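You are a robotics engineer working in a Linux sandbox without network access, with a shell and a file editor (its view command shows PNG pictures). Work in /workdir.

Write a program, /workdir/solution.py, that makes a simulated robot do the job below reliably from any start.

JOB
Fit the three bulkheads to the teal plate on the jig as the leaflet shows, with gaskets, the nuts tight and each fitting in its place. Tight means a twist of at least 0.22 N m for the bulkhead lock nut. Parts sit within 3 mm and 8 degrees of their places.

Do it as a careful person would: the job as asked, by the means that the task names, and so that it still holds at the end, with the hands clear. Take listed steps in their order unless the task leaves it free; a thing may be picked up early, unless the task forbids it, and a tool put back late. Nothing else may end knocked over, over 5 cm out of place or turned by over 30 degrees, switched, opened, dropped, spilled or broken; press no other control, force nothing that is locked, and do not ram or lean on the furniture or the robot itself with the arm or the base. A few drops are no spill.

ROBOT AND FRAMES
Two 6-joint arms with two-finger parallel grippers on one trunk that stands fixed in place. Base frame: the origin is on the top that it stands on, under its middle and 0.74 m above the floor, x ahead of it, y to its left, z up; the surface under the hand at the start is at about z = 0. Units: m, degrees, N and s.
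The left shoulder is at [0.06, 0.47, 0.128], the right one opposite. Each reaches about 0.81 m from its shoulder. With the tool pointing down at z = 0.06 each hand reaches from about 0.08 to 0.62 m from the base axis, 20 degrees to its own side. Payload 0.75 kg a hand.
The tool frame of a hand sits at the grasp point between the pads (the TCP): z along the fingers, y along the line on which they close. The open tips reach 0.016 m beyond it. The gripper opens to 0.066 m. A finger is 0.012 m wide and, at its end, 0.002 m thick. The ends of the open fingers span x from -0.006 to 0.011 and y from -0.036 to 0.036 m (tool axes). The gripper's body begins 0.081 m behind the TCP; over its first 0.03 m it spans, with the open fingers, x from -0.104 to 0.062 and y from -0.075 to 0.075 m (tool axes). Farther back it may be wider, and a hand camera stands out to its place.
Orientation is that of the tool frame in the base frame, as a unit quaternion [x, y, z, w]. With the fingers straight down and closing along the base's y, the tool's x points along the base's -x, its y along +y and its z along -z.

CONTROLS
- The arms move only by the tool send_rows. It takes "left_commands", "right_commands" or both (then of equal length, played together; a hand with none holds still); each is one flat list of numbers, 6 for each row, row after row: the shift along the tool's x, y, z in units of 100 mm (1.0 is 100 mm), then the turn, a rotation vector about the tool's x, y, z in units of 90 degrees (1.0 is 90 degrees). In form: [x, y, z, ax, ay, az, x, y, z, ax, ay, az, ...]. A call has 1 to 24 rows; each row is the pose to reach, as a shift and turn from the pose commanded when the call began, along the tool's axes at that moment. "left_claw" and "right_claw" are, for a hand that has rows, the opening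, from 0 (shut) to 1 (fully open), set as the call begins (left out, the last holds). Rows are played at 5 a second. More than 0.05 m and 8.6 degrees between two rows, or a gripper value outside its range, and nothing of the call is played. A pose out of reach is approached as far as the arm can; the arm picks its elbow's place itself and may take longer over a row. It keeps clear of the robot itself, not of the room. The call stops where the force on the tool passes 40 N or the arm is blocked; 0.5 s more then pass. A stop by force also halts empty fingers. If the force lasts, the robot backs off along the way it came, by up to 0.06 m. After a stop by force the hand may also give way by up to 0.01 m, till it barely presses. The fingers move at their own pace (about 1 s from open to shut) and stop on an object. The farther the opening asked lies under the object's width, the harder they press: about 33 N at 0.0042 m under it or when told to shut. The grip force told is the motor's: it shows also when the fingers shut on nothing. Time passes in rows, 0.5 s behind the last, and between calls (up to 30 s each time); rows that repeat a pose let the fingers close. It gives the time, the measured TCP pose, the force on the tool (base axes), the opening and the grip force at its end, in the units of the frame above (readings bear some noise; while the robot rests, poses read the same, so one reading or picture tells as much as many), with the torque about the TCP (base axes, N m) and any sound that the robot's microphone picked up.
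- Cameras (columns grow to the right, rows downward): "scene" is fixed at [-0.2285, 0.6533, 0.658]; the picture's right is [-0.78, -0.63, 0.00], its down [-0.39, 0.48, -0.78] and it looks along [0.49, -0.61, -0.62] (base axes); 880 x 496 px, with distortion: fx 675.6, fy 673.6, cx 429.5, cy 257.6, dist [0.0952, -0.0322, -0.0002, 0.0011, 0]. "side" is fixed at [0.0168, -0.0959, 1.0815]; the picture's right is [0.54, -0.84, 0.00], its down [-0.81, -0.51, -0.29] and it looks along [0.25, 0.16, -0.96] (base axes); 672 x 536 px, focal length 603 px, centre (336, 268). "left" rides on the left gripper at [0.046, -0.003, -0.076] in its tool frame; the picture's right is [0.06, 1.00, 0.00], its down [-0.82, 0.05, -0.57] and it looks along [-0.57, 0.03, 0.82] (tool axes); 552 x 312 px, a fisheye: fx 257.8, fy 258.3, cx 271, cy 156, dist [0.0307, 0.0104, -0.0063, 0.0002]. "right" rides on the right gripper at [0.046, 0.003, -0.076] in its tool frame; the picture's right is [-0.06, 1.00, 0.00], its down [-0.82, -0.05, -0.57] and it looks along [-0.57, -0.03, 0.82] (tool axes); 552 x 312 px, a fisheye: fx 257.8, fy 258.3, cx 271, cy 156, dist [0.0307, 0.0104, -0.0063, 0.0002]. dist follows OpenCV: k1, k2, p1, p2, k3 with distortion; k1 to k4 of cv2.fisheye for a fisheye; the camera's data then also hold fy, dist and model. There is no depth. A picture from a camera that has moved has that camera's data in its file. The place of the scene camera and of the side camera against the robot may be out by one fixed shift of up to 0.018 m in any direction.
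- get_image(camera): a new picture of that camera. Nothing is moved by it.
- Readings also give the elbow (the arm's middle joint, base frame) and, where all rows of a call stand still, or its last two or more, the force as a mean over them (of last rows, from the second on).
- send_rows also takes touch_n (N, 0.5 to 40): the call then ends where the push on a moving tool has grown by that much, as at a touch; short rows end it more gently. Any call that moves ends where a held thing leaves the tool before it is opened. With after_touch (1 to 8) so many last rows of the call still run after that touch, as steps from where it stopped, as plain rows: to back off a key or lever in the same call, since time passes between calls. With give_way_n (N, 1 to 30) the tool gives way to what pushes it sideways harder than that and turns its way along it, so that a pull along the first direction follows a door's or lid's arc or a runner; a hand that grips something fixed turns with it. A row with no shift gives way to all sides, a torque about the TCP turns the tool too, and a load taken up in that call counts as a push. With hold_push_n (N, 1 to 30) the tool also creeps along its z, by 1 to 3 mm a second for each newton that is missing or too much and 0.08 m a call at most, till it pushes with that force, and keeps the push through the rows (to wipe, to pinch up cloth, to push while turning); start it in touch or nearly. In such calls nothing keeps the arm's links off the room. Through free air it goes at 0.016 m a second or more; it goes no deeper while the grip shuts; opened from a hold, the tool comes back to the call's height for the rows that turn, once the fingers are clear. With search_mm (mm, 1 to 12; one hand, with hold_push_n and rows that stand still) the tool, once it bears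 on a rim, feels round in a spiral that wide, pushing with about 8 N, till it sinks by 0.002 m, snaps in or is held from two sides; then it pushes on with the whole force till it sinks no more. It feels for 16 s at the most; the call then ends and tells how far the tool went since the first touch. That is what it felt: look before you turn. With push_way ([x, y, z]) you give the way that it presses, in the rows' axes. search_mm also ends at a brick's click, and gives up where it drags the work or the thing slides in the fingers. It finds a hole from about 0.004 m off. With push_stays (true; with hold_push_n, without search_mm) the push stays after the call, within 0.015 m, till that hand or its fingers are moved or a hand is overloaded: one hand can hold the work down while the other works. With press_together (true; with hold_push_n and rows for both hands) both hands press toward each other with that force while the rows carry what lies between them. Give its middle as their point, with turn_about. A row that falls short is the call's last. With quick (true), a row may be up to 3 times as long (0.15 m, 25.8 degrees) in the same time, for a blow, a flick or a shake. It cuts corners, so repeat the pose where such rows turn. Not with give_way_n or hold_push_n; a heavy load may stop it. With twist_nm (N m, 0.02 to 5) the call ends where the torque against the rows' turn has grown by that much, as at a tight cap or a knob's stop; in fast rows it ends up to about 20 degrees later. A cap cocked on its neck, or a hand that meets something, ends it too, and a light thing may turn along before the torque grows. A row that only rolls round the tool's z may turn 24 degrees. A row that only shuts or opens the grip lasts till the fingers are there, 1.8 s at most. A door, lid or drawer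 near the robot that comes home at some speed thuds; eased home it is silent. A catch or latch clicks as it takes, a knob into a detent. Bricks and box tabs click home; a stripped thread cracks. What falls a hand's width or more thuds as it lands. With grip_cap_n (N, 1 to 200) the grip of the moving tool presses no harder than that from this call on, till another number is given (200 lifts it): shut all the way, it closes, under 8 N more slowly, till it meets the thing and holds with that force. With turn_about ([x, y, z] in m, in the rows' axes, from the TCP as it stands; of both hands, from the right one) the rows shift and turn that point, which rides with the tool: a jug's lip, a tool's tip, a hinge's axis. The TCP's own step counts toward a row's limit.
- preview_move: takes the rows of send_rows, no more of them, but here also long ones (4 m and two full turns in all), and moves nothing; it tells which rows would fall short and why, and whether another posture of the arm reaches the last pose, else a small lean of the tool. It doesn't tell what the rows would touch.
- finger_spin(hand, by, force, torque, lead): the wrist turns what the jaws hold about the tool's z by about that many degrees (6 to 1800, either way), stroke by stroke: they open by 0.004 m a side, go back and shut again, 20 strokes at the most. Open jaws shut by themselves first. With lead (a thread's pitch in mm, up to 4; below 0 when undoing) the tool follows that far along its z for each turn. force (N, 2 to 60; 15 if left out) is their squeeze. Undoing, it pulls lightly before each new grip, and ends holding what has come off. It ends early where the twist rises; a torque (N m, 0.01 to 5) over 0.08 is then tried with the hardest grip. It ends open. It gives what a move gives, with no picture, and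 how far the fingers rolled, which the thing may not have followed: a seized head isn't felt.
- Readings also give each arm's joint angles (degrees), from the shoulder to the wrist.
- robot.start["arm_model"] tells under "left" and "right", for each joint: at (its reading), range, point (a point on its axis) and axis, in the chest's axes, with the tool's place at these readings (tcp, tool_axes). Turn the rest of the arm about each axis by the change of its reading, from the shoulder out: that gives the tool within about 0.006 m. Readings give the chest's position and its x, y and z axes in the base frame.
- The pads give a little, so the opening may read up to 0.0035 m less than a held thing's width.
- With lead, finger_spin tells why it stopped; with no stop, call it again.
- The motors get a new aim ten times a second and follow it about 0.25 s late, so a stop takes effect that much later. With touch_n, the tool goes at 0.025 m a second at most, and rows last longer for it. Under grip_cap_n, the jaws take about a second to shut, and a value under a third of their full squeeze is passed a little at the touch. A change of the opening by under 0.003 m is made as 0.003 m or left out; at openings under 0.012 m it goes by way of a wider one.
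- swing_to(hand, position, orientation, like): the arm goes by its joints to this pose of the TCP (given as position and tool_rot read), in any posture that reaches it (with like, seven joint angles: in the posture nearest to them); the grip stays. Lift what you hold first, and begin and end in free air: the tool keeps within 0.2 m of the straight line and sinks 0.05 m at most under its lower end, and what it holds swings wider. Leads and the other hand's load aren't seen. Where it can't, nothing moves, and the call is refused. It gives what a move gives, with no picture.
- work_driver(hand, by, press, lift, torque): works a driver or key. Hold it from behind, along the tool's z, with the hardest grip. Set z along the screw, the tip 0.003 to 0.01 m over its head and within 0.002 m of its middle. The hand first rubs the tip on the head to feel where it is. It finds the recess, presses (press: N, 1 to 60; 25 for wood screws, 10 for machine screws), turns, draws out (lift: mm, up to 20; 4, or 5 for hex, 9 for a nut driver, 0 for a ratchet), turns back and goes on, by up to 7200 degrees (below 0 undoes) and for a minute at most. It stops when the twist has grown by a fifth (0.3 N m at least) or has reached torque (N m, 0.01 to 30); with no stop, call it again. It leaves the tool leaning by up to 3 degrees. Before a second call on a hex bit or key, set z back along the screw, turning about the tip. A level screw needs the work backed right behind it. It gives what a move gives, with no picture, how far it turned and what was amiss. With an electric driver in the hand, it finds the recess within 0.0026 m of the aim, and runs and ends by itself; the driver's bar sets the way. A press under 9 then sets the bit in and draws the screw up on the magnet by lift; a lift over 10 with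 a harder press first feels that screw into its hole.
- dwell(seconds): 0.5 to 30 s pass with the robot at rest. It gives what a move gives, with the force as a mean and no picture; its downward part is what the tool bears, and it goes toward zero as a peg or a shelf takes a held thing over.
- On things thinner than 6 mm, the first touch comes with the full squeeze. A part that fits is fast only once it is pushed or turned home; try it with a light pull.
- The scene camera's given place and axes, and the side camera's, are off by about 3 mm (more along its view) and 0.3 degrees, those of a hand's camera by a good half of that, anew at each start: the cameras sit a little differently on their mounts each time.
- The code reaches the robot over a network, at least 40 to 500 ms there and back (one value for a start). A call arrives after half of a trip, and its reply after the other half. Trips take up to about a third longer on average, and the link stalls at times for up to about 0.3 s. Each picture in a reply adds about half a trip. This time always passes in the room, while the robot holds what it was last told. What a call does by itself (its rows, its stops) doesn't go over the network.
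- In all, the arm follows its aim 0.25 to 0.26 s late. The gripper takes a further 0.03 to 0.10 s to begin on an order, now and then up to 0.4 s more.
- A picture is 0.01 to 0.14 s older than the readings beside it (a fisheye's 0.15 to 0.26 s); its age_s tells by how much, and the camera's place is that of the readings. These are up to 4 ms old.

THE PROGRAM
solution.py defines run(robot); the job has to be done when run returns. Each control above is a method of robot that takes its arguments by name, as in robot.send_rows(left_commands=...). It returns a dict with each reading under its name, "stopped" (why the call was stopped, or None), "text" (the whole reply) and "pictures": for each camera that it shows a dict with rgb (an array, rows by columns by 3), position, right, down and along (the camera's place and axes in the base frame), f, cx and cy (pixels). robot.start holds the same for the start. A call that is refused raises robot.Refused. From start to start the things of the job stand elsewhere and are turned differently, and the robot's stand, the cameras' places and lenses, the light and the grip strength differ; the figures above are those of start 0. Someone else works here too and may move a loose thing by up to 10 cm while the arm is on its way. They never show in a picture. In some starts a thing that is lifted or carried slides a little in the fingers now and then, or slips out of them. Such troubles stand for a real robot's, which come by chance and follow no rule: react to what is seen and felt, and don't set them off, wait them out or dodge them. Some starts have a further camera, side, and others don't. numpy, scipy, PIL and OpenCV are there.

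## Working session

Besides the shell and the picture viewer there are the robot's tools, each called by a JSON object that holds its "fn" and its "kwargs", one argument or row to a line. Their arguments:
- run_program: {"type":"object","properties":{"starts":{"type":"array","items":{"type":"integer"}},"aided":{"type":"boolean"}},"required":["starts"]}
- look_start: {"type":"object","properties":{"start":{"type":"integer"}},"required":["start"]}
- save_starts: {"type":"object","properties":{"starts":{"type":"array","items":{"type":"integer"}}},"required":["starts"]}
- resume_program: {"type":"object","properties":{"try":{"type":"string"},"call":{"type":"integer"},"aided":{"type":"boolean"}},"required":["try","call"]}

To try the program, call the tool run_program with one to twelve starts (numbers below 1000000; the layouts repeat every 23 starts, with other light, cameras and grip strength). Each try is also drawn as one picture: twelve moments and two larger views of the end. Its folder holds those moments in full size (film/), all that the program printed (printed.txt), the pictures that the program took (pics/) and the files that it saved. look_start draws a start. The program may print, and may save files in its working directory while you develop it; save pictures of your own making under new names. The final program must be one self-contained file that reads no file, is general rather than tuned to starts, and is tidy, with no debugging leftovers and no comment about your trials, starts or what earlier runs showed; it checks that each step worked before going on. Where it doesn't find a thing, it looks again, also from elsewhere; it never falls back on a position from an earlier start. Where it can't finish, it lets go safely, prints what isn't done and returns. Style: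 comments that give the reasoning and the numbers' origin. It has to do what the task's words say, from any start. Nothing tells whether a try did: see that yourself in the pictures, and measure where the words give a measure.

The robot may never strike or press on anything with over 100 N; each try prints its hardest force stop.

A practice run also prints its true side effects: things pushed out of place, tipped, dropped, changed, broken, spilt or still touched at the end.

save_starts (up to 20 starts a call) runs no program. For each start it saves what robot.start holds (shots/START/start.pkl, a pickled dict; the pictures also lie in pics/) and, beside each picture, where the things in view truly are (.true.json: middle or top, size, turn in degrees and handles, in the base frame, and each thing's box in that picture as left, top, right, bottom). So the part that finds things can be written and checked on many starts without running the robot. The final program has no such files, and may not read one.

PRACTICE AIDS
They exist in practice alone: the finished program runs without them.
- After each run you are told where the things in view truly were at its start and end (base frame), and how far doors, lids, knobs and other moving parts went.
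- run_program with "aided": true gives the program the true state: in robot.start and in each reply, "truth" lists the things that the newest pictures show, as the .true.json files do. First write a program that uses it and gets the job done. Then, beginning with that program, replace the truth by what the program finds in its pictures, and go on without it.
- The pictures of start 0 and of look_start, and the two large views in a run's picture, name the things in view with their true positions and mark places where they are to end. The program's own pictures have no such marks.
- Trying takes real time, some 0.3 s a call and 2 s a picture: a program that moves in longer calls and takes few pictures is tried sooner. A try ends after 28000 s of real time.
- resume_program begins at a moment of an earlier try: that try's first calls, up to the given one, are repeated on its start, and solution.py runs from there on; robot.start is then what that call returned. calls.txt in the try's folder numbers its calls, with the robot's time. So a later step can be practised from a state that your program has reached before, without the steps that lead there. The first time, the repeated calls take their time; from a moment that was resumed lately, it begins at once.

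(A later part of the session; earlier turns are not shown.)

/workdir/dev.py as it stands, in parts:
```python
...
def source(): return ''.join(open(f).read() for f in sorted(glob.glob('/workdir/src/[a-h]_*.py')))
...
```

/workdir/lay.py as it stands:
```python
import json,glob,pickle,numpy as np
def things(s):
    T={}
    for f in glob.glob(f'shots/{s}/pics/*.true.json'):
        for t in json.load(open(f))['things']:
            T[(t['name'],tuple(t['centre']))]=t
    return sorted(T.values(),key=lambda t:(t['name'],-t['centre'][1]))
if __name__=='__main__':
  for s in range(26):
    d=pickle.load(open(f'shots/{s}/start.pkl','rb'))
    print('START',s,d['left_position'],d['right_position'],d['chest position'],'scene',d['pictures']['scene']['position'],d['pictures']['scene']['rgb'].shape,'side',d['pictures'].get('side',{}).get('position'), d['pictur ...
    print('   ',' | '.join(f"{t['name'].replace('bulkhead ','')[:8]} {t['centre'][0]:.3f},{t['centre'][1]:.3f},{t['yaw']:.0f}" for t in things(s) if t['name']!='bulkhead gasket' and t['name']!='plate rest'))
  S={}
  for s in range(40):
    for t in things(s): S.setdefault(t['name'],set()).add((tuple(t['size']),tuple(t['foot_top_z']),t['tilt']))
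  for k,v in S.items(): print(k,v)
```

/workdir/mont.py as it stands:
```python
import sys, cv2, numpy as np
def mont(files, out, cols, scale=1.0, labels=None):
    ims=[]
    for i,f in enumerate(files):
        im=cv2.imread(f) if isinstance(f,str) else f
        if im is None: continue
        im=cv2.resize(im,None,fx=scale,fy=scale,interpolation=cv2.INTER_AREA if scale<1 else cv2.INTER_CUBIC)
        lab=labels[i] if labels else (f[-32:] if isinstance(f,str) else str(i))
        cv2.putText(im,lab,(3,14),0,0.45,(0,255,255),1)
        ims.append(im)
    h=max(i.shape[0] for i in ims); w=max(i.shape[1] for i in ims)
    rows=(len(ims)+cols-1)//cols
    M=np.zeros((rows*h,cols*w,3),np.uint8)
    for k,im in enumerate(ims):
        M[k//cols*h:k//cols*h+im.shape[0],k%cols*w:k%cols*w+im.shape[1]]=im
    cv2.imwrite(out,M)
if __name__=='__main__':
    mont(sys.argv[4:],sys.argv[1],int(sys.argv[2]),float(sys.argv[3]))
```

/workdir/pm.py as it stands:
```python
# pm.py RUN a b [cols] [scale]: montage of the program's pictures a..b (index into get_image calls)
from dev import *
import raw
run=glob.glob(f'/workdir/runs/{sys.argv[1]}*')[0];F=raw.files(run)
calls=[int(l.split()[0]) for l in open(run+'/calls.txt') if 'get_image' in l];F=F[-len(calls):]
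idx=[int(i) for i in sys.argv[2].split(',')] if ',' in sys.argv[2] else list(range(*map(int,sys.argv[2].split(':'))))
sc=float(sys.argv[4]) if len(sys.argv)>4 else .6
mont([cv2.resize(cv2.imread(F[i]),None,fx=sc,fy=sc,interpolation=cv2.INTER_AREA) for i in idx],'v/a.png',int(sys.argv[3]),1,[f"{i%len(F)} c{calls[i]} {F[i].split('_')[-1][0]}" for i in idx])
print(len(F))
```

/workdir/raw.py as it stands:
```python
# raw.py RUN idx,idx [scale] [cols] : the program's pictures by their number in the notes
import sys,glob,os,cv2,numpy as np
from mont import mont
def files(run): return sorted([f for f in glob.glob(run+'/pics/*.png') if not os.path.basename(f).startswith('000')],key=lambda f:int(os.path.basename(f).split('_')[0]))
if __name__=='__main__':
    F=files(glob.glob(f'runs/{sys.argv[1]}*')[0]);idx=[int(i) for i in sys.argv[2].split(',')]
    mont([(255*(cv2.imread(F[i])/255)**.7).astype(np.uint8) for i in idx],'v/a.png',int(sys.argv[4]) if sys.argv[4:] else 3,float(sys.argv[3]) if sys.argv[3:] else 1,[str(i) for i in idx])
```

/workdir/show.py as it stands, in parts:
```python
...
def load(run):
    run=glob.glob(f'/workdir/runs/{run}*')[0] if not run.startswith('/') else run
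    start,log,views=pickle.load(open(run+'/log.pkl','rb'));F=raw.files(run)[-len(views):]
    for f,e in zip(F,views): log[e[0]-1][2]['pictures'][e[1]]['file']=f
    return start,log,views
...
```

{"fn": "run_program", "kwargs": {
  "starts": [2026,2027,2028,2030,2032,2033,2039,2025,2024,2029,2031,2034]
}}

```text
start 2026: the program ran to its end; ended at 2173 s after 1139 calls; force stops 0; side effects: bh valve is still touched; picture: runs/047_start2026/film.png
truly, at the start (base frame, m): bulkhead plate middle [0.25, 0.306, 0.024], turned -91.0 degrees; small bulkhead middle [0.121, 0.145, 0.016], turned -59.0 degrees; bulkhead gasket middle [0.31, 0.066, 0.019], turned -92.0 degrees; small bulkhead middle [0.385, 0.342, 0.016], turned -12.0 degrees; bulkhead gasket middle [0.308, -0.004, 0.019], turned -92.0 degrees; small bulkhead middle [0.156, 0.309, 0.016], turned 153.0 degrees; bulkhead gasket middle [0.305, -0.074, 0.019], turned -92.0 degrees; drain valve middle [0.236, -0.269, 0.044], turned -11.0 degrees; overflow pipe middle [0.369, -0.214, 0.056], turned -174.0 degrees; return barb middle [0.392, 0.031, 0.037], turned -55.0 degrees; bulkhead lock nut middle [0.328, -0.452, 0.008], turned 159.0 degrees; bulkhead lock nut middle [-0.017, -0.22, 0.008], turned 19.0 degrees; bulkhead lock nut middle [0.221, -0.348, 0.008], turned 33.0 degrees; gasket board middle [0.308, -0.004, 0.009], turned -92.0 degrees; fitting board middle [0.378, -0.248, 0.014], turned -111.0 degrees; plate rest middle [0.25, 0.306, 0.01], turned -91.0 degrees
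truly, at the end (base frame, m): bulkhead plate middle [0.208, 0.0, 0.034], turned -90.0 degrees; small bulkhead middle [0.208, -0.085, 0.034], turned -93.0 degrees; bulkhead gasket middle [0.208, 0.085, 0.028], turned -76.0 degrees; small bulkhead middle [0.208, 0.085, 0.034], turned -33.0 degrees; bulkhead gasket middle [0.207, 0.0, 0.028], turned -79.0 degrees; small bulkhead middle [0.208, 0.0, 0.034], turned 149.0 degrees; bulkhead gasket middle [0.208, -0.085, 0.028], turned -114.0 degrees; drain valve middle [0.318, 0.507, 0.229], turned 85.0 degrees; overflow pipe middle [0.208, 0.0, 0.08], turned -157.0 degrees; return barb middle [0.208, -0.085, 0.069], turned -106.0 degrees; bulkhead lock nut middle [0.208, -0.085, 0.045], turned -133.0 degrees; bulkhead lock nut middle [0.208, 0.085, 0.045], turned -141.0 degrees; bulkhead lock nut middle [0.208, 0.0, 0.045], turned 43.0 degrees; plate rest middle [0.25, 0.306, 0.01], turned -91.0 degrees; fitting board middle [0.378, -0.248, 0.014], turned -111.0 degrees
Stopped: found no place for the valve. Not done: valve at station 1.

start 2027: the program ran to its end; ended at 1577 s after 867 calls; force stops 0; side effects: none; picture: runs/047_start2027/film.png
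truly, at the start (base frame, m): bulkhead plate middle [0.282, 0.247, 0.024], turned -61.0 degrees; small bulkhead middle [0.15, 0.357, 0.016], turned 1.0 degrees; bulkhead gasket middle [0.315, 0.07, 0.019], turned -90.0 degrees; small bulkhead middle [0.08, 0.087, 0.016], turned 40.0 degrees; bulkhead gasket middle [0.315, 0.0, 0.019], turned -90.0 degrees; small bulkhead middle [-0.012, 0.245, 0.016], turned -103.0 degrees; bulkhead gasket middle [0.315, -0.07, 0.019], turned -90.0 degrees; drain valve middle [0.071, -0.336, 0.044], turned 8.0 degrees; overflow pipe middle [0.111, -0.174, 0.048], turned -176.0 degrees; return barb middle [0.295, -0.235, 0.045], turned 101.0 degrees; bulkhead lock nut middle [0.194, -0.318, 0.008], turned 34.0 degrees; bulkhead lock nut middle [0.39, -0.066, 0.008], turned 172.0 degrees; bulkhead lock nut middle [0.45, -0.25, 0.008], turned 95.0 degrees; gasket board middle [0.315, 0.0, 0.009], turned -90.0 degrees; bulkhead leaflet middle [0.537, 0.094, 0.133], turned -91.0 degrees; plate rest middle [0.282, 0.247, 0.01], turned -61.0 degrees
truly, at the end (base frame, m): bulkhead plate middle [0.208, -0.001, 0.034], turned -89.0 degrees; small bulkhead middle [0.208, 0.085, 0.034], turned -33.0 degrees; bulkhead gasket middle [0.208, 0.084, 0.028], turned -75.0 degrees; small bulkhead middle [0.208, -0.085, 0.034], turned 28.0 degrees; bulkhead gasket middle [0.207, -0.001, 0.028], turned -82.0 degrees; small bulkhead middle [0.208, 0.0, 0.034], turned -93.0 degrees; bulkhead gasket middle [0.208, -0.085, 0.028], turned -108.0 degrees; drain valve middle [0.2, 0.085, 0.076], turned -88.0 degrees; overflow pipe middle [0.208, 0.0, 0.08], turned -174.0 degrees; return barb middle [0.209, -0.085, 0.069], turned 135.0 degrees; bulkhead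 lock nut middle [0.208, -0.085, 0.045], turned 53.0 degrees; bulkhead lock nut middle [0.208, 0.085, 0.045], turned -33.0 degrees; bulkhead lock nut middle [0.208, 0.0, 0.045], turned 132.0 degrees; fitting board middle [0.276, -0.293, 0.014], turned -92.0 degrees; plate rest middle [0.282, 0.247, 0.01], turned -61.0 degrees
All parts are fitted.

start 2028: the program ran to its end; ended at 1404 s after 778 calls; force stops 1, the hardest at 40 N; side effects: none; picture: runs/047_start2028/film.png
truly, at the start (base frame, m): bulkhead plate middle [0.276, 0.177, 0.024], turned -89.0 degrees; small bulkhead middle [0.064, -0.1, 0.016], turned -75.0 degrees; bulkhead gasket middle [0.349, -0.007, 0.019], turned -83.0 degrees; small bulkhead middle [0.049, 0.281, 0.016], turned 172.0 degrees; bulkhead gasket middle [0.358, -0.076, 0.019], turned -83.0 degrees; small bulkhead middle [0.368, 0.081, 0.016], turned 155.0 degrees; bulkhead gasket middle [0.366, -0.146, 0.019], turned -83.0 degrees; drain valve middle [0.052, -0.283, 0.044], turned -127.0 degrees; overflow pipe middle [0.45, -0.355, 0.048], turned -61.0 degrees; return barb middle [0.206, -0.412, 0.037], turned -66.0 degrees; bulkhead lock nut middle [0.177, -0.292, 0.008], turned -51.0 degrees; bulkhead lock nut middle [0.076, -0.194, 0.008], turned 112.0 degrees; bulkhead lock nut middle [0.367, -0.324, 0.008], turned -148.0 degrees; gasket board middle [0.358, -0.076, 0.009], turned -83.0 degrees; fitting board middle [0.275, -0.38, 0.014], turned -90.0 degrees; plate rest middle [0.276, 0.177, 0.01], turned -89.0 degrees
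truly, at the end (base frame, m): bulkhead plate middle [0.208, -0.1, 0.034], turned -91.0 degrees; small bulkhead middle [0.208, -0.185, 0.034], turned -151.0 degrees; bulkhead gasket middle [0.208, -0.015, 0.028], turned -97.0 degrees; small bulkhead middle [0.208, -0.015, 0.034], turned -150.0 degrees; bulkhead gasket middle [0.208, -0.1, 0.028], turned -109.0 degrees; small bulkhead middle [0.208, -0.1, 0.034], turned 147.0 degrees; bulkhead gasket middle [0.208, -0.185, 0.028], turned -118.0 degrees; drain valve middle [0.2, -0.015, 0.076], turned -86.0 degrees; overflow pipe middle [0.208, -0.1, 0.08], turned 4.0 degrees; return barb middle [0.208, -0.184, 0.069], turned -37.0 degrees; bulkhead lock nut middle [0.208, -0.1, 0.045], turned -41.0 degrees; bulkhead lock nut middle [0.208, -0.015, 0.045], turned 93.0 degrees; bulkhead lock nut middle [0.208, -0.185, 0.045], turned -32.0 degrees; fitting board middle [0.275, -0.38, 0.014], turned -90.0 degrees; plate rest middle [0.276, 0.177, 0.01], turned -89.0 degrees
All parts are fitted.

start 2030: the program ran to its end; ended at 1502 s after 862 calls; force stops 0; side effects: none; picture: runs/047_start2030/film.png
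truly, at the start (base frame, m): bulkhead plate middle [0.219, 0.215, 0.024], turned -100.0 degrees; small bulkhead middle [0.019, 0.271, 0.016], turned 138.0 degrees; bulkhead gasket middle [0.315, -0.03, 0.019], turned -90.0 degrees; small bulkhead middle [0.378, 0.064, 0.016], turned -37.0 degrees; bulkhead gasket middle [0.315, -0.1, 0.019], turned -90.0 degrees; small bulkhead middle [0.096, 0.033, 0.016], turned 97.0 degrees; bulkhead gasket middle [0.315, -0.17, 0.019], turned -90.0 degrees; drain valve middle [0.296, -0.248, 0.044], turned 27.0 degrees; overflow pipe middle [0.396, -0.015, 0.048], turned 69.0 degrees; return barb middle [0.365, -0.278, 0.037], turned -116.0 degrees; bulkhead lock nut middle [0.261, -0.564, 0.008], turned -20.0 degrees; bulkhead lock nut middle [0.077, -0.257, 0.008], turned -150.0 degrees; bulkhead lock nut middle [0.165, -0.291, 0.008], turned 146.0 degrees; gasket board middle [0.315, -0.1, 0.009], turned -90.0 degrees; fitting board middle [0.275, -0.38, 0.014], turned -90.0 degrees; plate rest middle [0.219, 0.215, 0.01], turned -100.0 degrees
truly, at the end (base frame, m): bulkhead plate middle [0.208, -0.101, 0.034], turned -90.0 degrees; small bulkhead middle [0.208, -0.015, 0.034], turned 148.0 degrees; bulkhead gasket middle [0.207, -0.015, 0.028], turned -96.0 degrees; small bulkhead middle [0.208, -0.1, 0.034], turned -33.0 degrees; bulkhead gasket middle [0.208, -0.1, 0.028], turned -110.0 degrees; small bulkhead middle [0.208, -0.185, 0.034], turned 149.0 degrees; bulkhead gasket middle [0.209, -0.185, 0.028], turned 47.0 degrees; drain valve middle [0.2, -0.015, 0.076], turned -90.0 degrees; overflow pipe middle [0.208, -0.1, 0.08], turned 99.0 degrees; return barb middle [0.208, -0.185, 0.069], turned -85.0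 degrees; bulkhead lock nut middle [0.208, -0.185, 0.045], turned 66.0 degrees; bulkhead lock nut middle [0.208, -0.015, 0.045], turned -172.0 degrees; bulkhead lock nut middle [0.208, -0.1, 0.045], turned 153.0 degrees; fitting board middle [0.275, -0.38, 0.014], turned -90.0 degrees; plate rest middle [0.219, 0.215, 0.01], turned -100.0 degrees
All parts are fitted.

start 2032: the program ran to its end; ended at 2040 s after 1173 calls; force stops 0; side effects: none; picture: runs/047_start2032/film.png
truly, at the start (base frame, m): bulkhead plate middle [0.281, 0.331, 0.024], turned -90.0 degrees; small bulkhead middle [0.364, 0.208, 0.016], turned -170.0 degrees; bulkhead gasket middle [0.306, 0.059, 0.019], turned -81.0 degrees; small bulkhead middle [0.09, 0.33, 0.016], turned -138.0 degrees; bulkhead gasket middle [0.318, -0.01, 0.019], turned -81.0 degrees; small bulkhead middle [-0.003, 0.217, 0.016], turned 82.0 degrees; bulkhead gasket middle [0.329, -0.079, 0.019], turned -81.0 degrees; drain valve middle [0.348, -0.231, 0.044], turned 26.0 degrees; overflow pipe middle [0.162, -0.307, 0.048], turned -135.0 degrees; return barb middle [0.416, 0.067, 0.037], turned -19.0 degrees; bulkhead lock nut middle [0.01, -0.113, 0.008], turned 158.0 degrees; bulkhead lock nut middle [0.322, -0.464, 0.008], turned -73.0 degrees; bulkhead lock nut middle [0.108, -0.134, 0.008], turned 140.0 degrees; gasket board middle [0.318, -0.01, 0.009], turned -81.0 degrees; plate rest middle [0.281, 0.331, 0.01], turned -90.0 degrees; bulkhead leaflet middle [0.59, 0.002, 0.133], turned -88.0 degrees
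truly, at the end (base frame, m): bulkhead plate middle [0.209, -0.001, 0.034], turned -90.0 degrees; small bulkhead middle [0.208, -0.085, 0.034], turned 148.0 degrees; bulkhead gasket middle [0.207, 0.085, 0.028], turned -76.0 degrees; small bulkhead middle [0.208, 0.085, 0.034], turned 28.0 degrees; bulkhead gasket middle [0.207, 0.0, 0.028], turned -85.0 degrees; small bulkhead middle [0.208, 0.0, 0.034], turned 88.0 degrees; bulkhead gasket middle [0.208, -0.085, 0.028], turned -112.0 degrees; drain valve middle [0.2, 0.085, 0.076], turned -92.0 degrees; overflow pipe middle [0.208, 0.0, 0.08], turned -127.0 degrees; return barb middle [0.208, -0.085, 0.069], turned -45.0 degrees; bulkhead lock nut middle [0.208, 0.085, 0.045], turned -159.0 degrees; bulkhead lock nut middle [0.208, -0.085, 0.045], turned -8.0 degrees; bulkhead lock nut middle [0.208, 0.0, 0.045], turned 122.0 degrees; plate rest middle [0.281, 0.331, 0.01], turned -90.0 degrees; fitting board middle [0.275, -0.28, 0.014], turned -90.0 degrees
All parts are fitted.

start 2033: the program ran to its end; ended at 1805 s after 1012 calls; force stops 1, the hardest at 40 N; side effects: none; picture: runs/047_start2033/film.png
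truly, at the start (base frame, m): bulkhead plate middle [0.253, 0.404, 0.024], turned -80.0 degrees; small bulkhead middle [0.021, 0.133, 0.016], turned 147.0 degrees; bulkhead gasket middle [0.31, 0.077, 0.019], turned -89.0 degrees; small bulkhead middle [0.059, 0.301, 0.016], turned 163.0 degrees; bulkhead gasket middle [0.312, 0.007, 0.019], turned -89.0 degrees; small bulkhead middle [0.316, 0.222, 0.016], turned -129.0 degrees; bulkhead gasket middle [0.314, -0.063, 0.019], turned -89.0 degrees; drain valve middle [0.152, -0.294, 0.026], turned -89.0 degrees; overflow pipe middle [0.25, -0.218, 0.056], turned -163.0 degrees; return barb middle [0.411, -0.045, 0.037], turned -170.0 degrees; bulkhead lock nut middle [0.11, -0.22, 0.008], turned 27.0 degrees; bulkhead lock nut middle [0.355, -0.366, 0.008], turned -24.0 degrees; bulkhead lock nut middle [0.377, -0.169, 0.008], turned -66.0 degrees; gasket board middle [0.312, 0.007, 0.009], turned -89.0 degrees; bulkhead leaflet middle [0.591, 0.088, 0.133], turned -87.0 degrees; fitting board middle [0.271, -0.226, 0.014], turned -89.0 degrees
truly, at the end (base frame, m): bulkhead plate middle [0.208, 0.05, 0.034], turned -90.0 degrees; small bulkhead middle [0.208, -0.035, 0.034], turned -33.0 degrees; bulkhead gasket middle [0.208, 0.134, 0.028], turned -79.0 degrees; small bulkhead middle [0.208, 0.135, 0.034], turned -153.0 degrees; bulkhead gasket middle [0.208, 0.05, 0.028], turned -76.0 degrees; small bulkhead middle [0.208, 0.05, 0.034], turned -153.0 degrees; bulkhead gasket middle [0.208, -0.035, 0.028], turned 86.0 degrees; drain valve middle [0.2, 0.135, 0.076], turned -93.0 degrees; overflow pipe middle [0.208, 0.05, 0.08], turned -116.0 degrees; return barb middle [0.208, -0.034, 0.069], turned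 160.0 degrees; bulkhead lock nut middle [0.208, 0.05, 0.045], turned -54.0 degrees; bulkhead lock nut middle [0.208, -0.035, 0.045], turned -155.0 degrees; bulkhead lock nut middle [0.208, 0.135, 0.045], turned -113.0 degrees; plate rest middle [0.253, 0.404, 0.01], turned -80.0 degrees; fitting board middle [0.271, -0.226, 0.014], turned -89.0 degrees
All parts are fitted.

start 2039: the program ran to its end; ended at 1753 s after 969 calls; force stops 0; side effects: none; picture: runs/047_start2039/film.png
truly, at the start (base frame, m): bulkhead plate middle [0.255, 0.247, 0.024], turned -89.0 degrees; small bulkhead middle [0.482, 0.185, 0.016], turned 123.0 degrees; bulkhead gasket middle [0.311, 0.046, 0.019], turned -93.0 degrees; small bulkhead middle [0.11, 0.226, 0.016], turned -90.0 degrees; bulkhead gasket middle [0.308, -0.024, 0.019], turned -93.0 degrees; small bulkhead middle [0.132, 0.117, 0.016], turned -174.0 degrees; bulkhead gasket middle [0.305, -0.094, 0.019], turned -93.0 degrees; drain valve middle [0.133, -0.184, 0.044], turned -103.0 degrees; overflow pipe middle [0.384, -0.273, 0.012], turned -114.0 degrees; return barb middle [0.421, 0.016, 0.037], turned 41.0 degrees; bulkhead lock nut middle [0.453, -0.438, 0.008], turned -61.0 degrees; bulkhead lock nut middle [0.414, -0.169, 0.008], turned 82.0 degrees; bulkhead lock nut middle [0.157, -0.347, 0.008], turned -109.0 degrees; gasket board middle [0.308, -0.024, 0.009], turned -93.0 degrees; plate rest middle [0.255, 0.247, 0.01], turned -89.0 degrees; fitting board middle [0.299, -0.293, 0.014], turned -103.0 degrees
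truly, at the end (base frame, m): bulkhead plate middle [0.209, -0.05, 0.034], turned -90.0 degrees; small bulkhead middle [0.208, -0.051, 0.034], turned -30.0 degrees; bulkhead gasket middle [0.207, 0.035, 0.028], turned -91.0 degrees; small bulkhead middle [0.208, 0.035, 0.034], turned -93.0 degrees; bulkhead gasket middle [0.208, -0.05, 0.028], turned -112.0 degrees; small bulkhead middle [0.208, -0.135, 0.034], turned -93.0 degrees; bulkhead gasket middle [0.209, -0.135, 0.028], turned -114.0 degrees; drain valve middle [0.2, 0.035, 0.076], turned -94.0 degrees; overflow pipe middle [0.208, -0.05, 0.08], turned -37.0 degrees; return barb middle [0.208, -0.135, 0.069], turned -47.0 degrees; bulkhead lock nut middle [0.208, -0.135, 0.045], turned -11.0 degrees; bulkhead lock nut middle [0.208, 0.035, 0.045], turned 109.0 degrees; bulkhead lock nut middle [0.208, -0.051, 0.045], turned -98.0 degrees; fitting board middle [0.299, -0.293, 0.014], turned -103.0 degrees; plate rest middle [0.255, 0.247, 0.01], turned -89.0 degrees
All parts are fitted.

start 2025: the program ran to its end; ended at 1582 s after 826 calls; force stops 1, the hardest at 41 N; side effects: none; picture: runs/047_start2025/film.png
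truly, at the start (base frame, m): bulkhead plate middle [0.193, 0.333, 0.024], turned -95.0 degrees; small bulkhead middle [0.044, 0.118, 0.016], turned 116.0 degrees; bulkhead gasket middle [0.264, 0.078, 0.019], turned -94.0 degrees; small bulkhead middle [0.328, 0.153, 0.016], turned -93.0 degrees; bulkhead gasket middle [0.26, 0.008, 0.019], turned -94.0 degrees; small bulkhead middle [0.329, 0.301, 0.016], turned 3.0 degrees; bulkhead gasket middle [0.255, -0.062, 0.019], turned -94.0 degrees; drain valve middle [0.41, -0.297, 0.044], turned 104.0 degrees; overflow pipe middle [0.132, -0.359, 0.048], turned 140.0 degrees; return barb middle [0.281, -0.418, 0.037], turned -34.0 degrees; bulkhead lock nut middle [0.023, -0.265, 0.008], turned 172.0 degrees; bulkhead lock nut middle [0.09, -0.104, 0.008], turned 158.0 degrees; bulkhead lock nut middle [0.319, -0.207, 0.008], turned -73.0 degrees; bulkhead leaflet middle [0.487, 0.096, 0.133], turned -94.0 degrees; gasket board middle [0.26, 0.008, 0.009], turned -94.0 degrees; fitting board middle [0.225, -0.28, 0.014], turned -90.0 degrees
truly, at the end (base frame, m): bulkhead plate middle [0.159, 0.0, 0.034], turned -90.0 degrees; small bulkhead middle [0.158, -0.084, 0.034], turned 149.0 degrees; bulkhead gasket middle [0.158, 0.085, 0.028], turned -74.0 degrees; small bulkhead middle [0.158, 0.0, 0.034], turned -152.0 degrees; bulkhead gasket middle [0.158, 0.001, 0.028], turned -90.0 degrees; small bulkhead middle [0.158, 0.085, 0.034], turned -32.0 degrees; bulkhead gasket middle [0.158, -0.085, 0.028], turned -113.0 degrees; drain valve middle [0.15, 0.085, 0.076], turned -88.0 degrees; overflow pipe middle [0.158, 0.0, 0.08], turned 151.0 degrees; return barb middle [0.158, -0.084, 0.069], turned 17.0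 degrees; bulkhead lock nut middle [0.158, -0.084, 0.045], turned -177.0 degrees; bulkhead lock nut middle [0.158, 0.085, 0.045], turned 78.0 degrees; bulkhead lock nut middle [0.158, 0.0, 0.045], turned -47.0 degrees; plate rest middle [0.193, 0.333, 0.01], turned -95.0 degrees; fitting board middle [0.225, -0.28, 0.014], turned -90.0 degrees
All parts are fitted.

start 2024: the program ran to its end; ended at 2064 s after 1061 calls; force stops 0; side effects: none; picture: runs/047_start2024/film.png
truly, at the start (base frame, m): bulkhead plate middle [0.364, 0.324, 0.024], turned -64.0 degrees; small bulkhead middle [0.01, 0.125, 0.016], turned -156.0 degrees; bulkhead gasket middle [0.362, 0.123, 0.019], turned -88.0 degrees; small bulkhead middle [0.187, 0.31, 0.016], turned -119.0 degrees; bulkhead gasket middle [0.364, 0.053, 0.019], turned -88.0 degrees; small bulkhead middle [0.098, 0.31, 0.016], turned -115.0 degrees; bulkhead gasket middle [0.367, -0.017, 0.019], turned -88.0 degrees; drain valve middle [0.399, -0.355, 0.044], turned 83.0 degrees; overflow pipe middle [0.184, -0.183, 0.048], turned 125.0 degrees; return barb middle [0.349, -0.161, 0.037], turned -87.0 degrees; bulkhead lock nut middle [0.151, -0.275, 0.008], turned 119.0 degrees; bulkhead lock nut middle [0.096, 0.011, 0.008], turned -59.0 degrees; bulkhead lock nut middle [0.259, -0.427, 0.008], turned 154.0 degrees; bulkhead leaflet middle [0.577, 0.162, 0.133], turned -86.0 degrees; gasket board middle [0.364, 0.053, 0.009], turned -88.0 degrees; fitting board middle [0.275, -0.23, 0.014], turned -90.0 degrees
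truly, at the end (base frame, m): bulkhead plate middle [0.208, 0.05, 0.034], turned -90.0 degrees; small bulkhead middle [0.208, -0.035, 0.034], turned -33.0 degrees; bulkhead gasket middle [0.207, 0.135, 0.028], turned -77.0 degrees; small bulkhead middle [0.208, 0.135, 0.034], turned -151.0 degrees; bulkhead gasket middle [0.208, 0.051, 0.028], turned -71.0 degrees; small bulkhead middle [0.208, 0.05, 0.034], turned -93.0 degrees; bulkhead gasket middle [0.208, -0.036, 0.028], turned -99.0 degrees; drain valve middle [0.2, 0.135, 0.076], turned -92.0 degrees; overflow pipe middle [0.207, 0.05, 0.08], turned 172.0 degrees; return barb middle [0.209, -0.035, 0.069], turned -44.0 degrees; bulkhead lock nut middle [0.208, 0.05, 0.045], turned 28.0 degrees; bulkhead lock nut middle [0.208, 0.135, 0.045], turned -95.0 degrees; bulkhead lock nut middle [0.208, -0.035, 0.045], turned -153.0 degrees; plate rest middle [0.364, 0.324, 0.01], turned -64.0 degrees; fitting board middle [0.275, -0.23, 0.014], turned -90.0 degrees
All parts are fitted.

start 2029: the program ran to its end; ended at 1549 s after 767 calls; force stops 0; side effects: none; picture: runs/047_start2029/film.png
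truly, at the start (base frame, m): bulkhead plate middle [0.232, 0.338, 0.024], turned -92.0 degrees; small bulkhead middle [0.108, 0.086, 0.016], turned 4.0 degrees; bulkhead gasket middle [0.315, 0.12, 0.019], turned -90.0 degrees; small bulkhead middle [0.102, 0.203, 0.016], turned 22.0 degrees; bulkhead gasket middle [0.315, 0.05, 0.019], turned -90.0 degrees; small bulkhead middle [0.405, 0.177, 0.016], turned -34.0 degrees; bulkhead gasket middle [0.315, -0.02, 0.019], turned -90.0 degrees; drain valve middle [0.093, -0.062, 0.044], turned -159.0 degrees; overflow pipe middle [0.094, -0.17, 0.048], turned -89.0 degrees; return barb middle [0.19, -0.31, 0.037], turned 146.0 degrees; bulkhead lock nut middle [0.376, -0.099, 0.008], turned -45.0 degrees; bulkhead lock nut middle [0.371, -0.178, 0.008], turned 56.0 degrees; bulkhead lock nut middle [0.02, -0.311, 0.008], turned -164.0 degrees; gasket board middle [0.315, 0.05, 0.009], turned -90.0 degrees; fitting board middle [0.275, -0.23, 0.014], turned -90.0 degrees; bulkhead leaflet middle [0.568, -0.052, 0.133], turned -89.0 degrees
truly, at the end (base frame, m): bulkhead plate middle [0.209, 0.05, 0.034], turned -90.0 degrees; small bulkhead middle [0.208, -0.035, 0.034], turned 27.0 degrees; bulkhead gasket middle [0.207, 0.135, 0.028], turned -75.0 degrees; small bulkhead middle [0.208, 0.135, 0.034], turned 27.0 degrees; bulkhead gasket middle [0.208, 0.051, 0.028], turned -74.0 degrees; small bulkhead middle [0.208, 0.05, 0.034], turned -92.0 degrees; bulkhead gasket middle [0.208, -0.035, 0.028], turned -112.0 degrees; drain valve middle [0.2, 0.135, 0.076], turned -93.0 degrees; overflow pipe middle [0.208, 0.05, 0.08], turned -49.0 degrees; return barb middle [0.209, -0.035, 0.069], turned -179.0 degrees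; bulkhead lock nut middle [0.208, 0.135, 0.045], turned -156.0 degrees; bulkhead lock nut middle [0.208, 0.05, 0.045], turned -176.0 degrees; bulkhead lock nut middle [0.208, -0.035, 0.045], turned 158.0 degrees; plate rest middle [0.232, 0.338, 0.01], turned -92.0 degrees; fitting board middle [0.275, -0.23, 0.014], turned -90.0 degrees
All parts are fitted.

start 2031: the program ran to its end; ended at 1506 s after 689 calls; force stops 1, the hardest at 42 N; side effects: none; picture: runs/047_start2031/film.png
truly, at the start (base frame, m): bulkhead plate middle [0.299, 0.117, 0.024], turned -79.0 degrees; small bulkhead middle [0.104, 0.243, 0.016], turned -87.0 degrees; bulkhead gasket middle [0.323, -0.074, 0.019], turned -96.0 degrees; small bulkhead middle [0.432, -0.035, 0.016], turned -8.0 degrees; bulkhead gasket middle [0.316, -0.144, 0.019], turned -96.0 degrees; small bulkhead middle [0.064, 0.138, 0.016], turned -46.0 degrees; bulkhead gasket middle [0.309, -0.213, 0.019], turned -96.0 degrees; drain valve middle [0.274, -0.501, 0.052], turned 151.0 degrees; overflow pipe middle [0.13, -0.103, 0.048], turned 131.0 degrees; return barb middle [0.241, -0.368, 0.045], turned -154.0 degrees; bulkhead lock nut middle [0.354, -0.412, 0.008], turned -82.0 degrees; bulkhead lock nut middle [0.359, -0.6, 0.008], turned 174.0 degrees; bulkhead lock nut middle [0.127, -0.268, 0.008], turned -9.0 degrees; fitting board middle [0.25, -0.41, 0.014], turned -74.0 degrees; gasket board middle [0.316, -0.144, 0.009], turned -96.0 degrees; plate rest middle [0.299, 0.117, 0.01], turned -79.0 degrees
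truly, at the end (base frame, m): bulkhead plate middle [0.209, -0.15, 0.034], turned -90.0 degrees; small bulkhead middle [0.208, -0.065, 0.034], turned -92.0 degrees; bulkhead gasket middle [0.208, -0.065, 0.028], turned -156.0 degrees; small bulkhead middle [0.208, -0.235, 0.034], turned 27.0 degrees; bulkhead gasket middle [0.208, -0.15, 0.028], turned -123.0 degrees; small bulkhead middle [0.208, -0.15, 0.034], turned -33.0 degrees; bulkhead gasket middle [0.208, -0.235, 0.028], turned -124.0 degrees; drain valve middle [0.2, -0.065, 0.076], turned -87.0 degrees; overflow pipe middle [0.208, -0.151, 0.08], turned 119.0 degrees; return barb middle [0.208, -0.234, 0.069], turned -121.0 degrees; bulkhead lock nut middle [0.208, -0.15, 0.045], turned -2.0 degrees; bulkhead lock nut middle [0.208, -0.235, 0.045], turned -107.0 degrees; bulkhead lock nut middle [0.208, -0.065, 0.045], turned 28.0 degrees; fitting board middle [0.25, -0.41, 0.014], turned -74.0 degrees; gasket board middle [0.316, -0.144, 0.009], turned -96.0 degrees
All parts are fitted.

start 2034: the program ran to its end; ended at 2838 s after 1431 calls; force stops 0; side effects: none; picture: runs/047_start2034/film.png
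truly, at the start (base frame, m): bulkhead plate middle [0.26, 0.283, 0.024], turned -84.0 degrees; small bulkhead middle [0.056, 0.186, 0.016], turned 102.0 degrees; bulkhead gasket middle [0.357, 0.049, 0.019], turned -93.0 degrees; small bulkhead middle [0.108, 0.299, 0.016], turned -106.0 degrees; bulkhead gasket middle [0.353, -0.02, 0.019], turned -93.0 degrees; small bulkhead middle [0.49, 0.204, 0.016], turned -140.0 degrees; bulkhead gasket middle [0.349, -0.09, 0.019], turned -93.0 degrees; drain valve middle [0.36, -0.365, 0.044], turned 177.0 degrees; overflow pipe middle [0.363, -0.175, 0.048], turned -86.0 degrees; return barb middle [0.036, -0.312, 0.037], turned 98.0 degrees; bulkhead lock nut middle [0.047, -0.163, 0.008], turned 174.0 degrees; bulkhead lock nut middle [0.152, -0.245, 0.008], turned 4.0 degrees; bulkhead lock nut middle [0.366, -0.27, 0.008], turned -168.0 degrees; gasket board middle [0.353, -0.02, 0.009], turned -93.0 degrees; plate rest middle [0.26, 0.283, 0.01], turned -84.0 degrees; bulkhead leaflet middle [0.568, -0.075, 0.133], turned -99.0 degrees
truly, at the end (base frame, m): bulkhead plate middle [0.24, -0.015, 0.03], turned -15.0 degrees; small bulkhead middle [0.209, -0.135, 0.034], turned 90.0 degrees; bulkhead gasket middle [0.158, 0.006, 0.031], turned -18.0 degrees; small bulkhead middle [0.159, 0.007, 0.037], turned -18.0 degrees; bulkhead gasket middle [0.207, -0.051, 0.028], turned -111.0 degrees; small bulkhead middle [0.208, -0.051, 0.034], turned 150.0 degrees; bulkhead gasket middle [0.209, -0.135, 0.028], turned -118.0 degrees; drain valve middle [0.36, -0.365, 0.044], turned 177.0 degrees; overflow pipe middle [0.363, -0.175, 0.048], turned -86.0 degrees; return barb middle [0.036, -0.312, 0.037], turned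 98.0 degrees; bulkhead lock nut middle [0.16, 0.008, 0.048], turned -150.0 degrees; bulkhead lock nut middle [0.218, 0.042, 0.037], turned -53.0 degrees; bulkhead lock nut middle [0.237, 0.107, 0.017], turned 141.0 degrees; fitting board middle [0.275, -0.33, 0.014], turned -90.0 degrees; plate rest middle [0.261, 0.283, 0.01], turned -84.0 degrees
Stopped: the nut could not be fitted. Not done: nut at station 1, nut at station 2, nut at station 3, barb at station 3, pipe at station 2, valve at station 1.
```

View /workdir/runs/047_start2034/film.png

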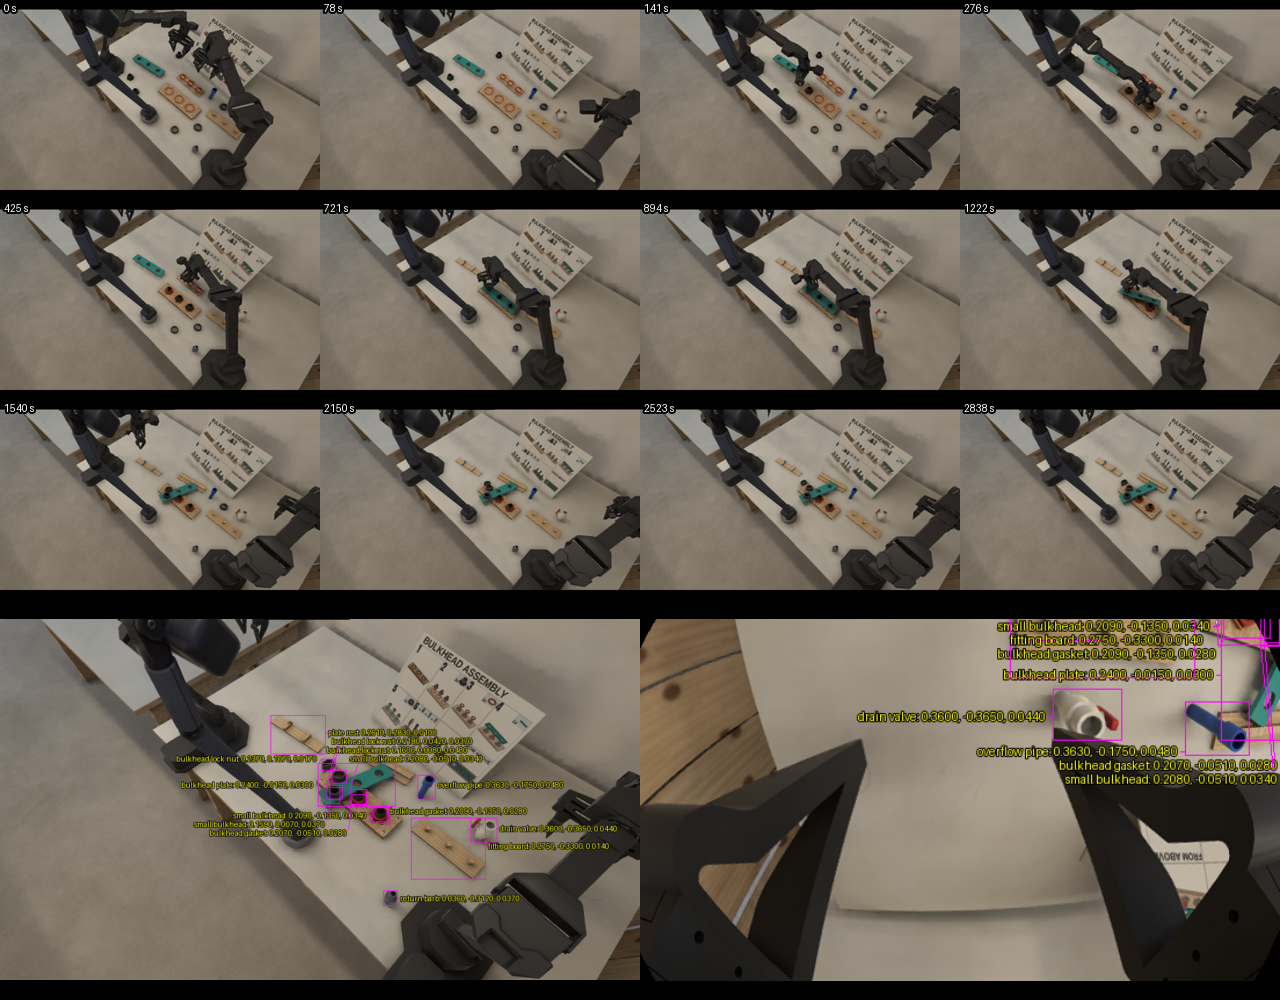

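```bash
cd /workdir && python pm.py 047_start2034 62:110 6 0.5
```

```text
311
```

View /workdir/v/a.png

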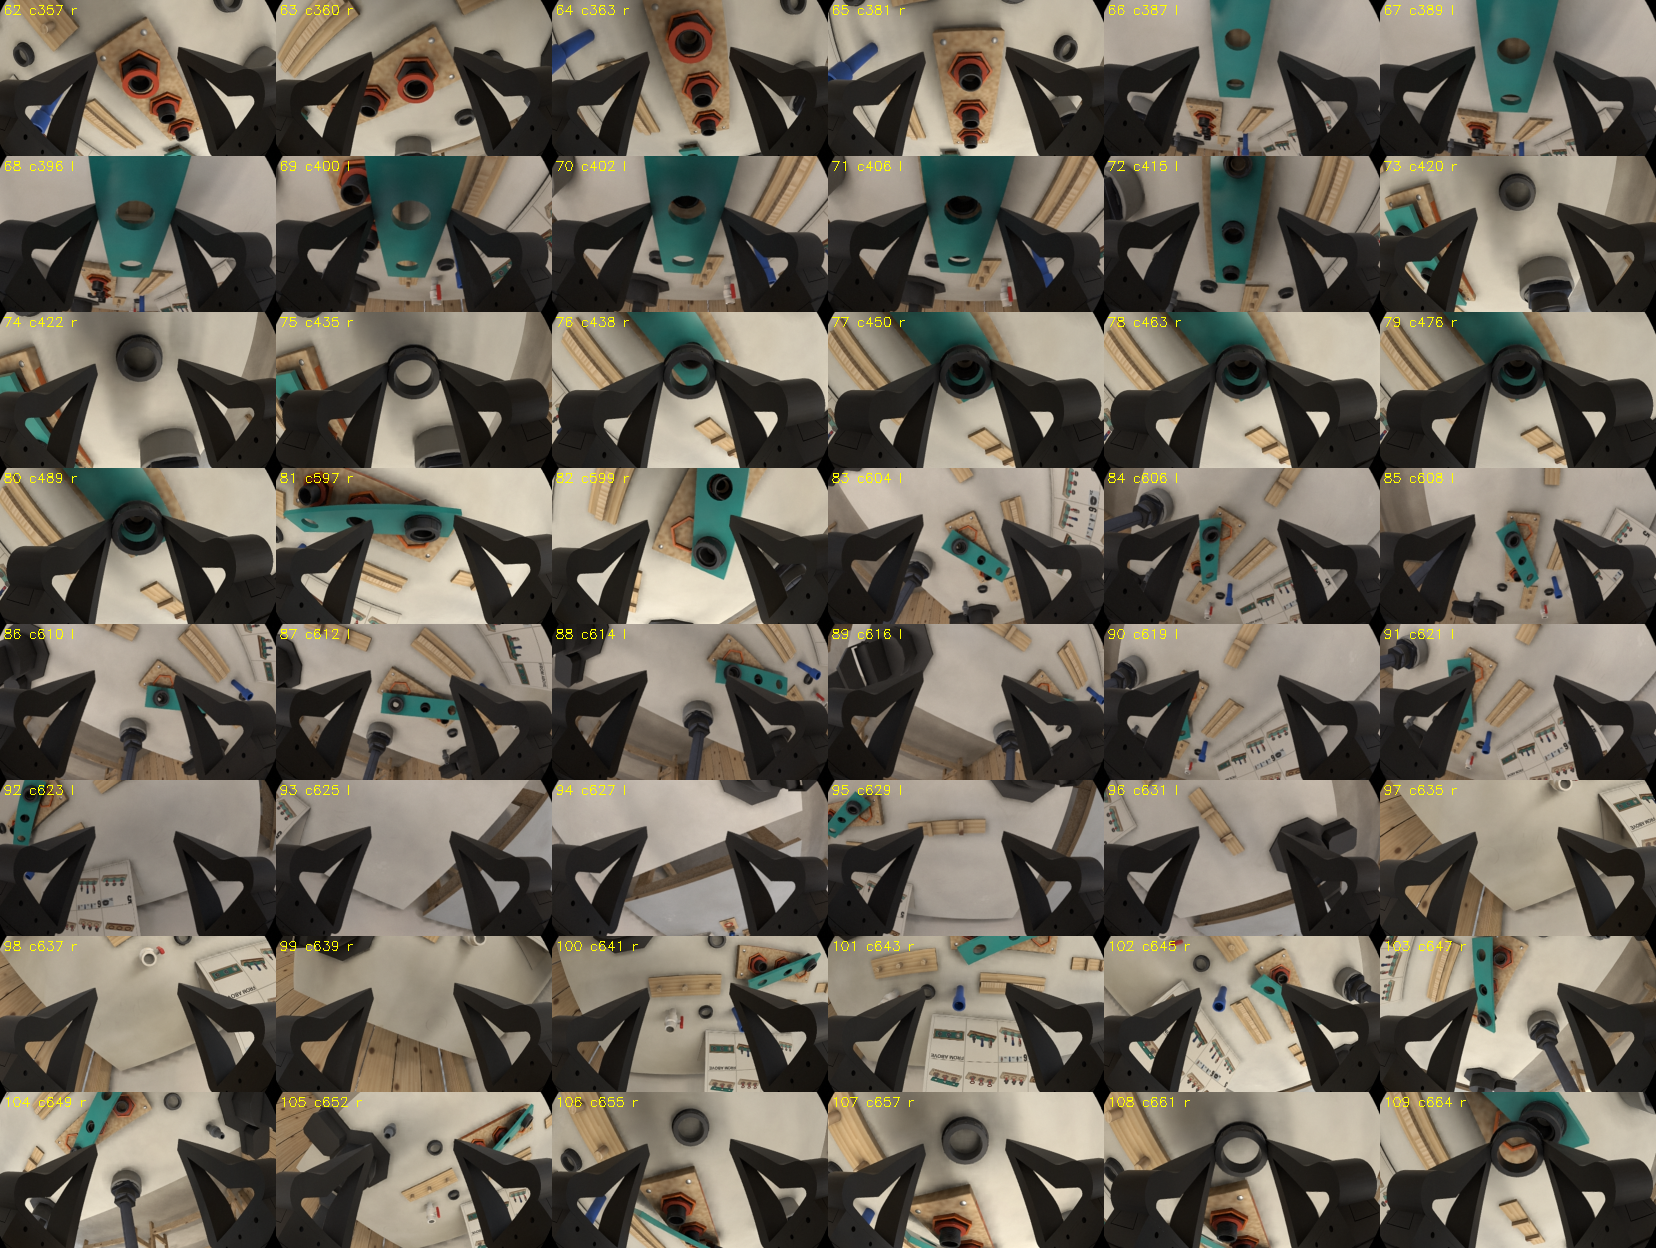

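```bash
cd /workdir && ls runs/047_start2034/film | head -30; sed -n 486,598p runs/047_start2034/calls.txt | awk '{d=$2-p;p=$2;printf "%s:%.1f%s ",$1,d,($4=="send_rows"?"":$4)}'; echo; sed -n 489p runs/047_start2034/calls.txt; sed -n 597p runs/047_start2034/calls.txt; python - <<'EOF'
from dev import *
import raw,json
exec(source())
run='/workdir/runs/047_start2034';F=raw.files(run);calls=[int(l.split()[0]) for l in open(run+'/calls.txt') if 'get_image' in l];F=F[-len(calls):]
for i in range(75,83):
    d=json.load(open(F[i][:-3]+'json'));print(i,np.round(d['position'],4).tolist(),np.round(d['along'],3).tolist())
EOF
python pm.py 047_start2026 -42:0 6 0.5
```

```text
00_0s.png
01_78s.png
02_141s.png
03_276s.png
04_425s.png
05_721s.png
06_894s.png
07_1222s.png
08_1540s.png
09_2150s.png
10_2523s.png
11_2838s.png
486:778.9 487:1.5 488:1.1 489:0.1get_image 490:1.4 491:1.2 492:1.8 493:1.8 494:1.8 495:1.2 496:2.8 497:1.6 498:1.3 499:1.1 500:4.3 501:3.3 502:1.3 503:1.3 504:1.2 505:1.8 506:1.2 507:1.2 508:1.2 509:1.2 510:1.8 511:1.2 512:1.4 513:1.2 514:6.6 515:3.4 516:1.6 517:1.2 518:1.4 519:1.2 520:1.3 521:1.2 522:1.2 523:1.6 524:1.2 525:5.8 526:3.4 527:1.2 528:1.9 529:1.1 530:1.3 531:1.2 532:1.6 533:1.2 534:1.3 535:1.4 536:1.2 537:1.8 538:1.2 539:5.6 540:3.4 541:1.4 542:1.2 543:8.8 544:3.4 545:1.6 546:1.2 547:1.4 548:1.2 549:8.0 550:3.4 551:1.2 552:1.2 553:1.2 554:1.6 555:1.2 556:1.2 557:1.8 558:1.3 559:1.4 560:1.4 561:1.6 562:1.2 563:5.3 564:2.8 565:1.4 566:1.4 567:1.5 568:1.4 569:1.2 570:1.4 571:1.2 572:1.5 573:1.4 574:1.3 575:1.2 576:1.4 577:2.0 578:1.6 579:1.6 580:1.7 581:1.6 582:1.4 583:1.4 584:1.4 585:2.4 586:1.6 587:1.6 588:1.6 589:1.6 590:1.6 591:1.6 592:5.2 593:2.0 594:1.6 595:0.9swing_to 596:4.0 597:0.1get_image 598:4.9 
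489 781.6 s get_image
597 988.5 s get_image
75 [0.0363, -0.2085, 0.131] [-0.003, 0.597, -0.802]
76 [0.1822, -0.0049, 0.1815] [0.272, 0.517, -0.811]
77 [0.1802, -0.0028, 0.158] [0.267, 0.509, -0.819]
78 [0.1805, -0.0051, 0.1588] [0.269, 0.514, -0.814]
79 [0.1796, -0.0042, 0.1612] [0.27, 0.513, -0.815]
80 [0.1797, -0.0043, 0.1597] [0.27, 0.516, -0.813]
81 [0.1202, -0.0145, 0.1986] [0.466, 0.309, -0.829]
82 [0.2518, -0.052, 0.1899] [-0.293, 0.557, -0.777]
200
```

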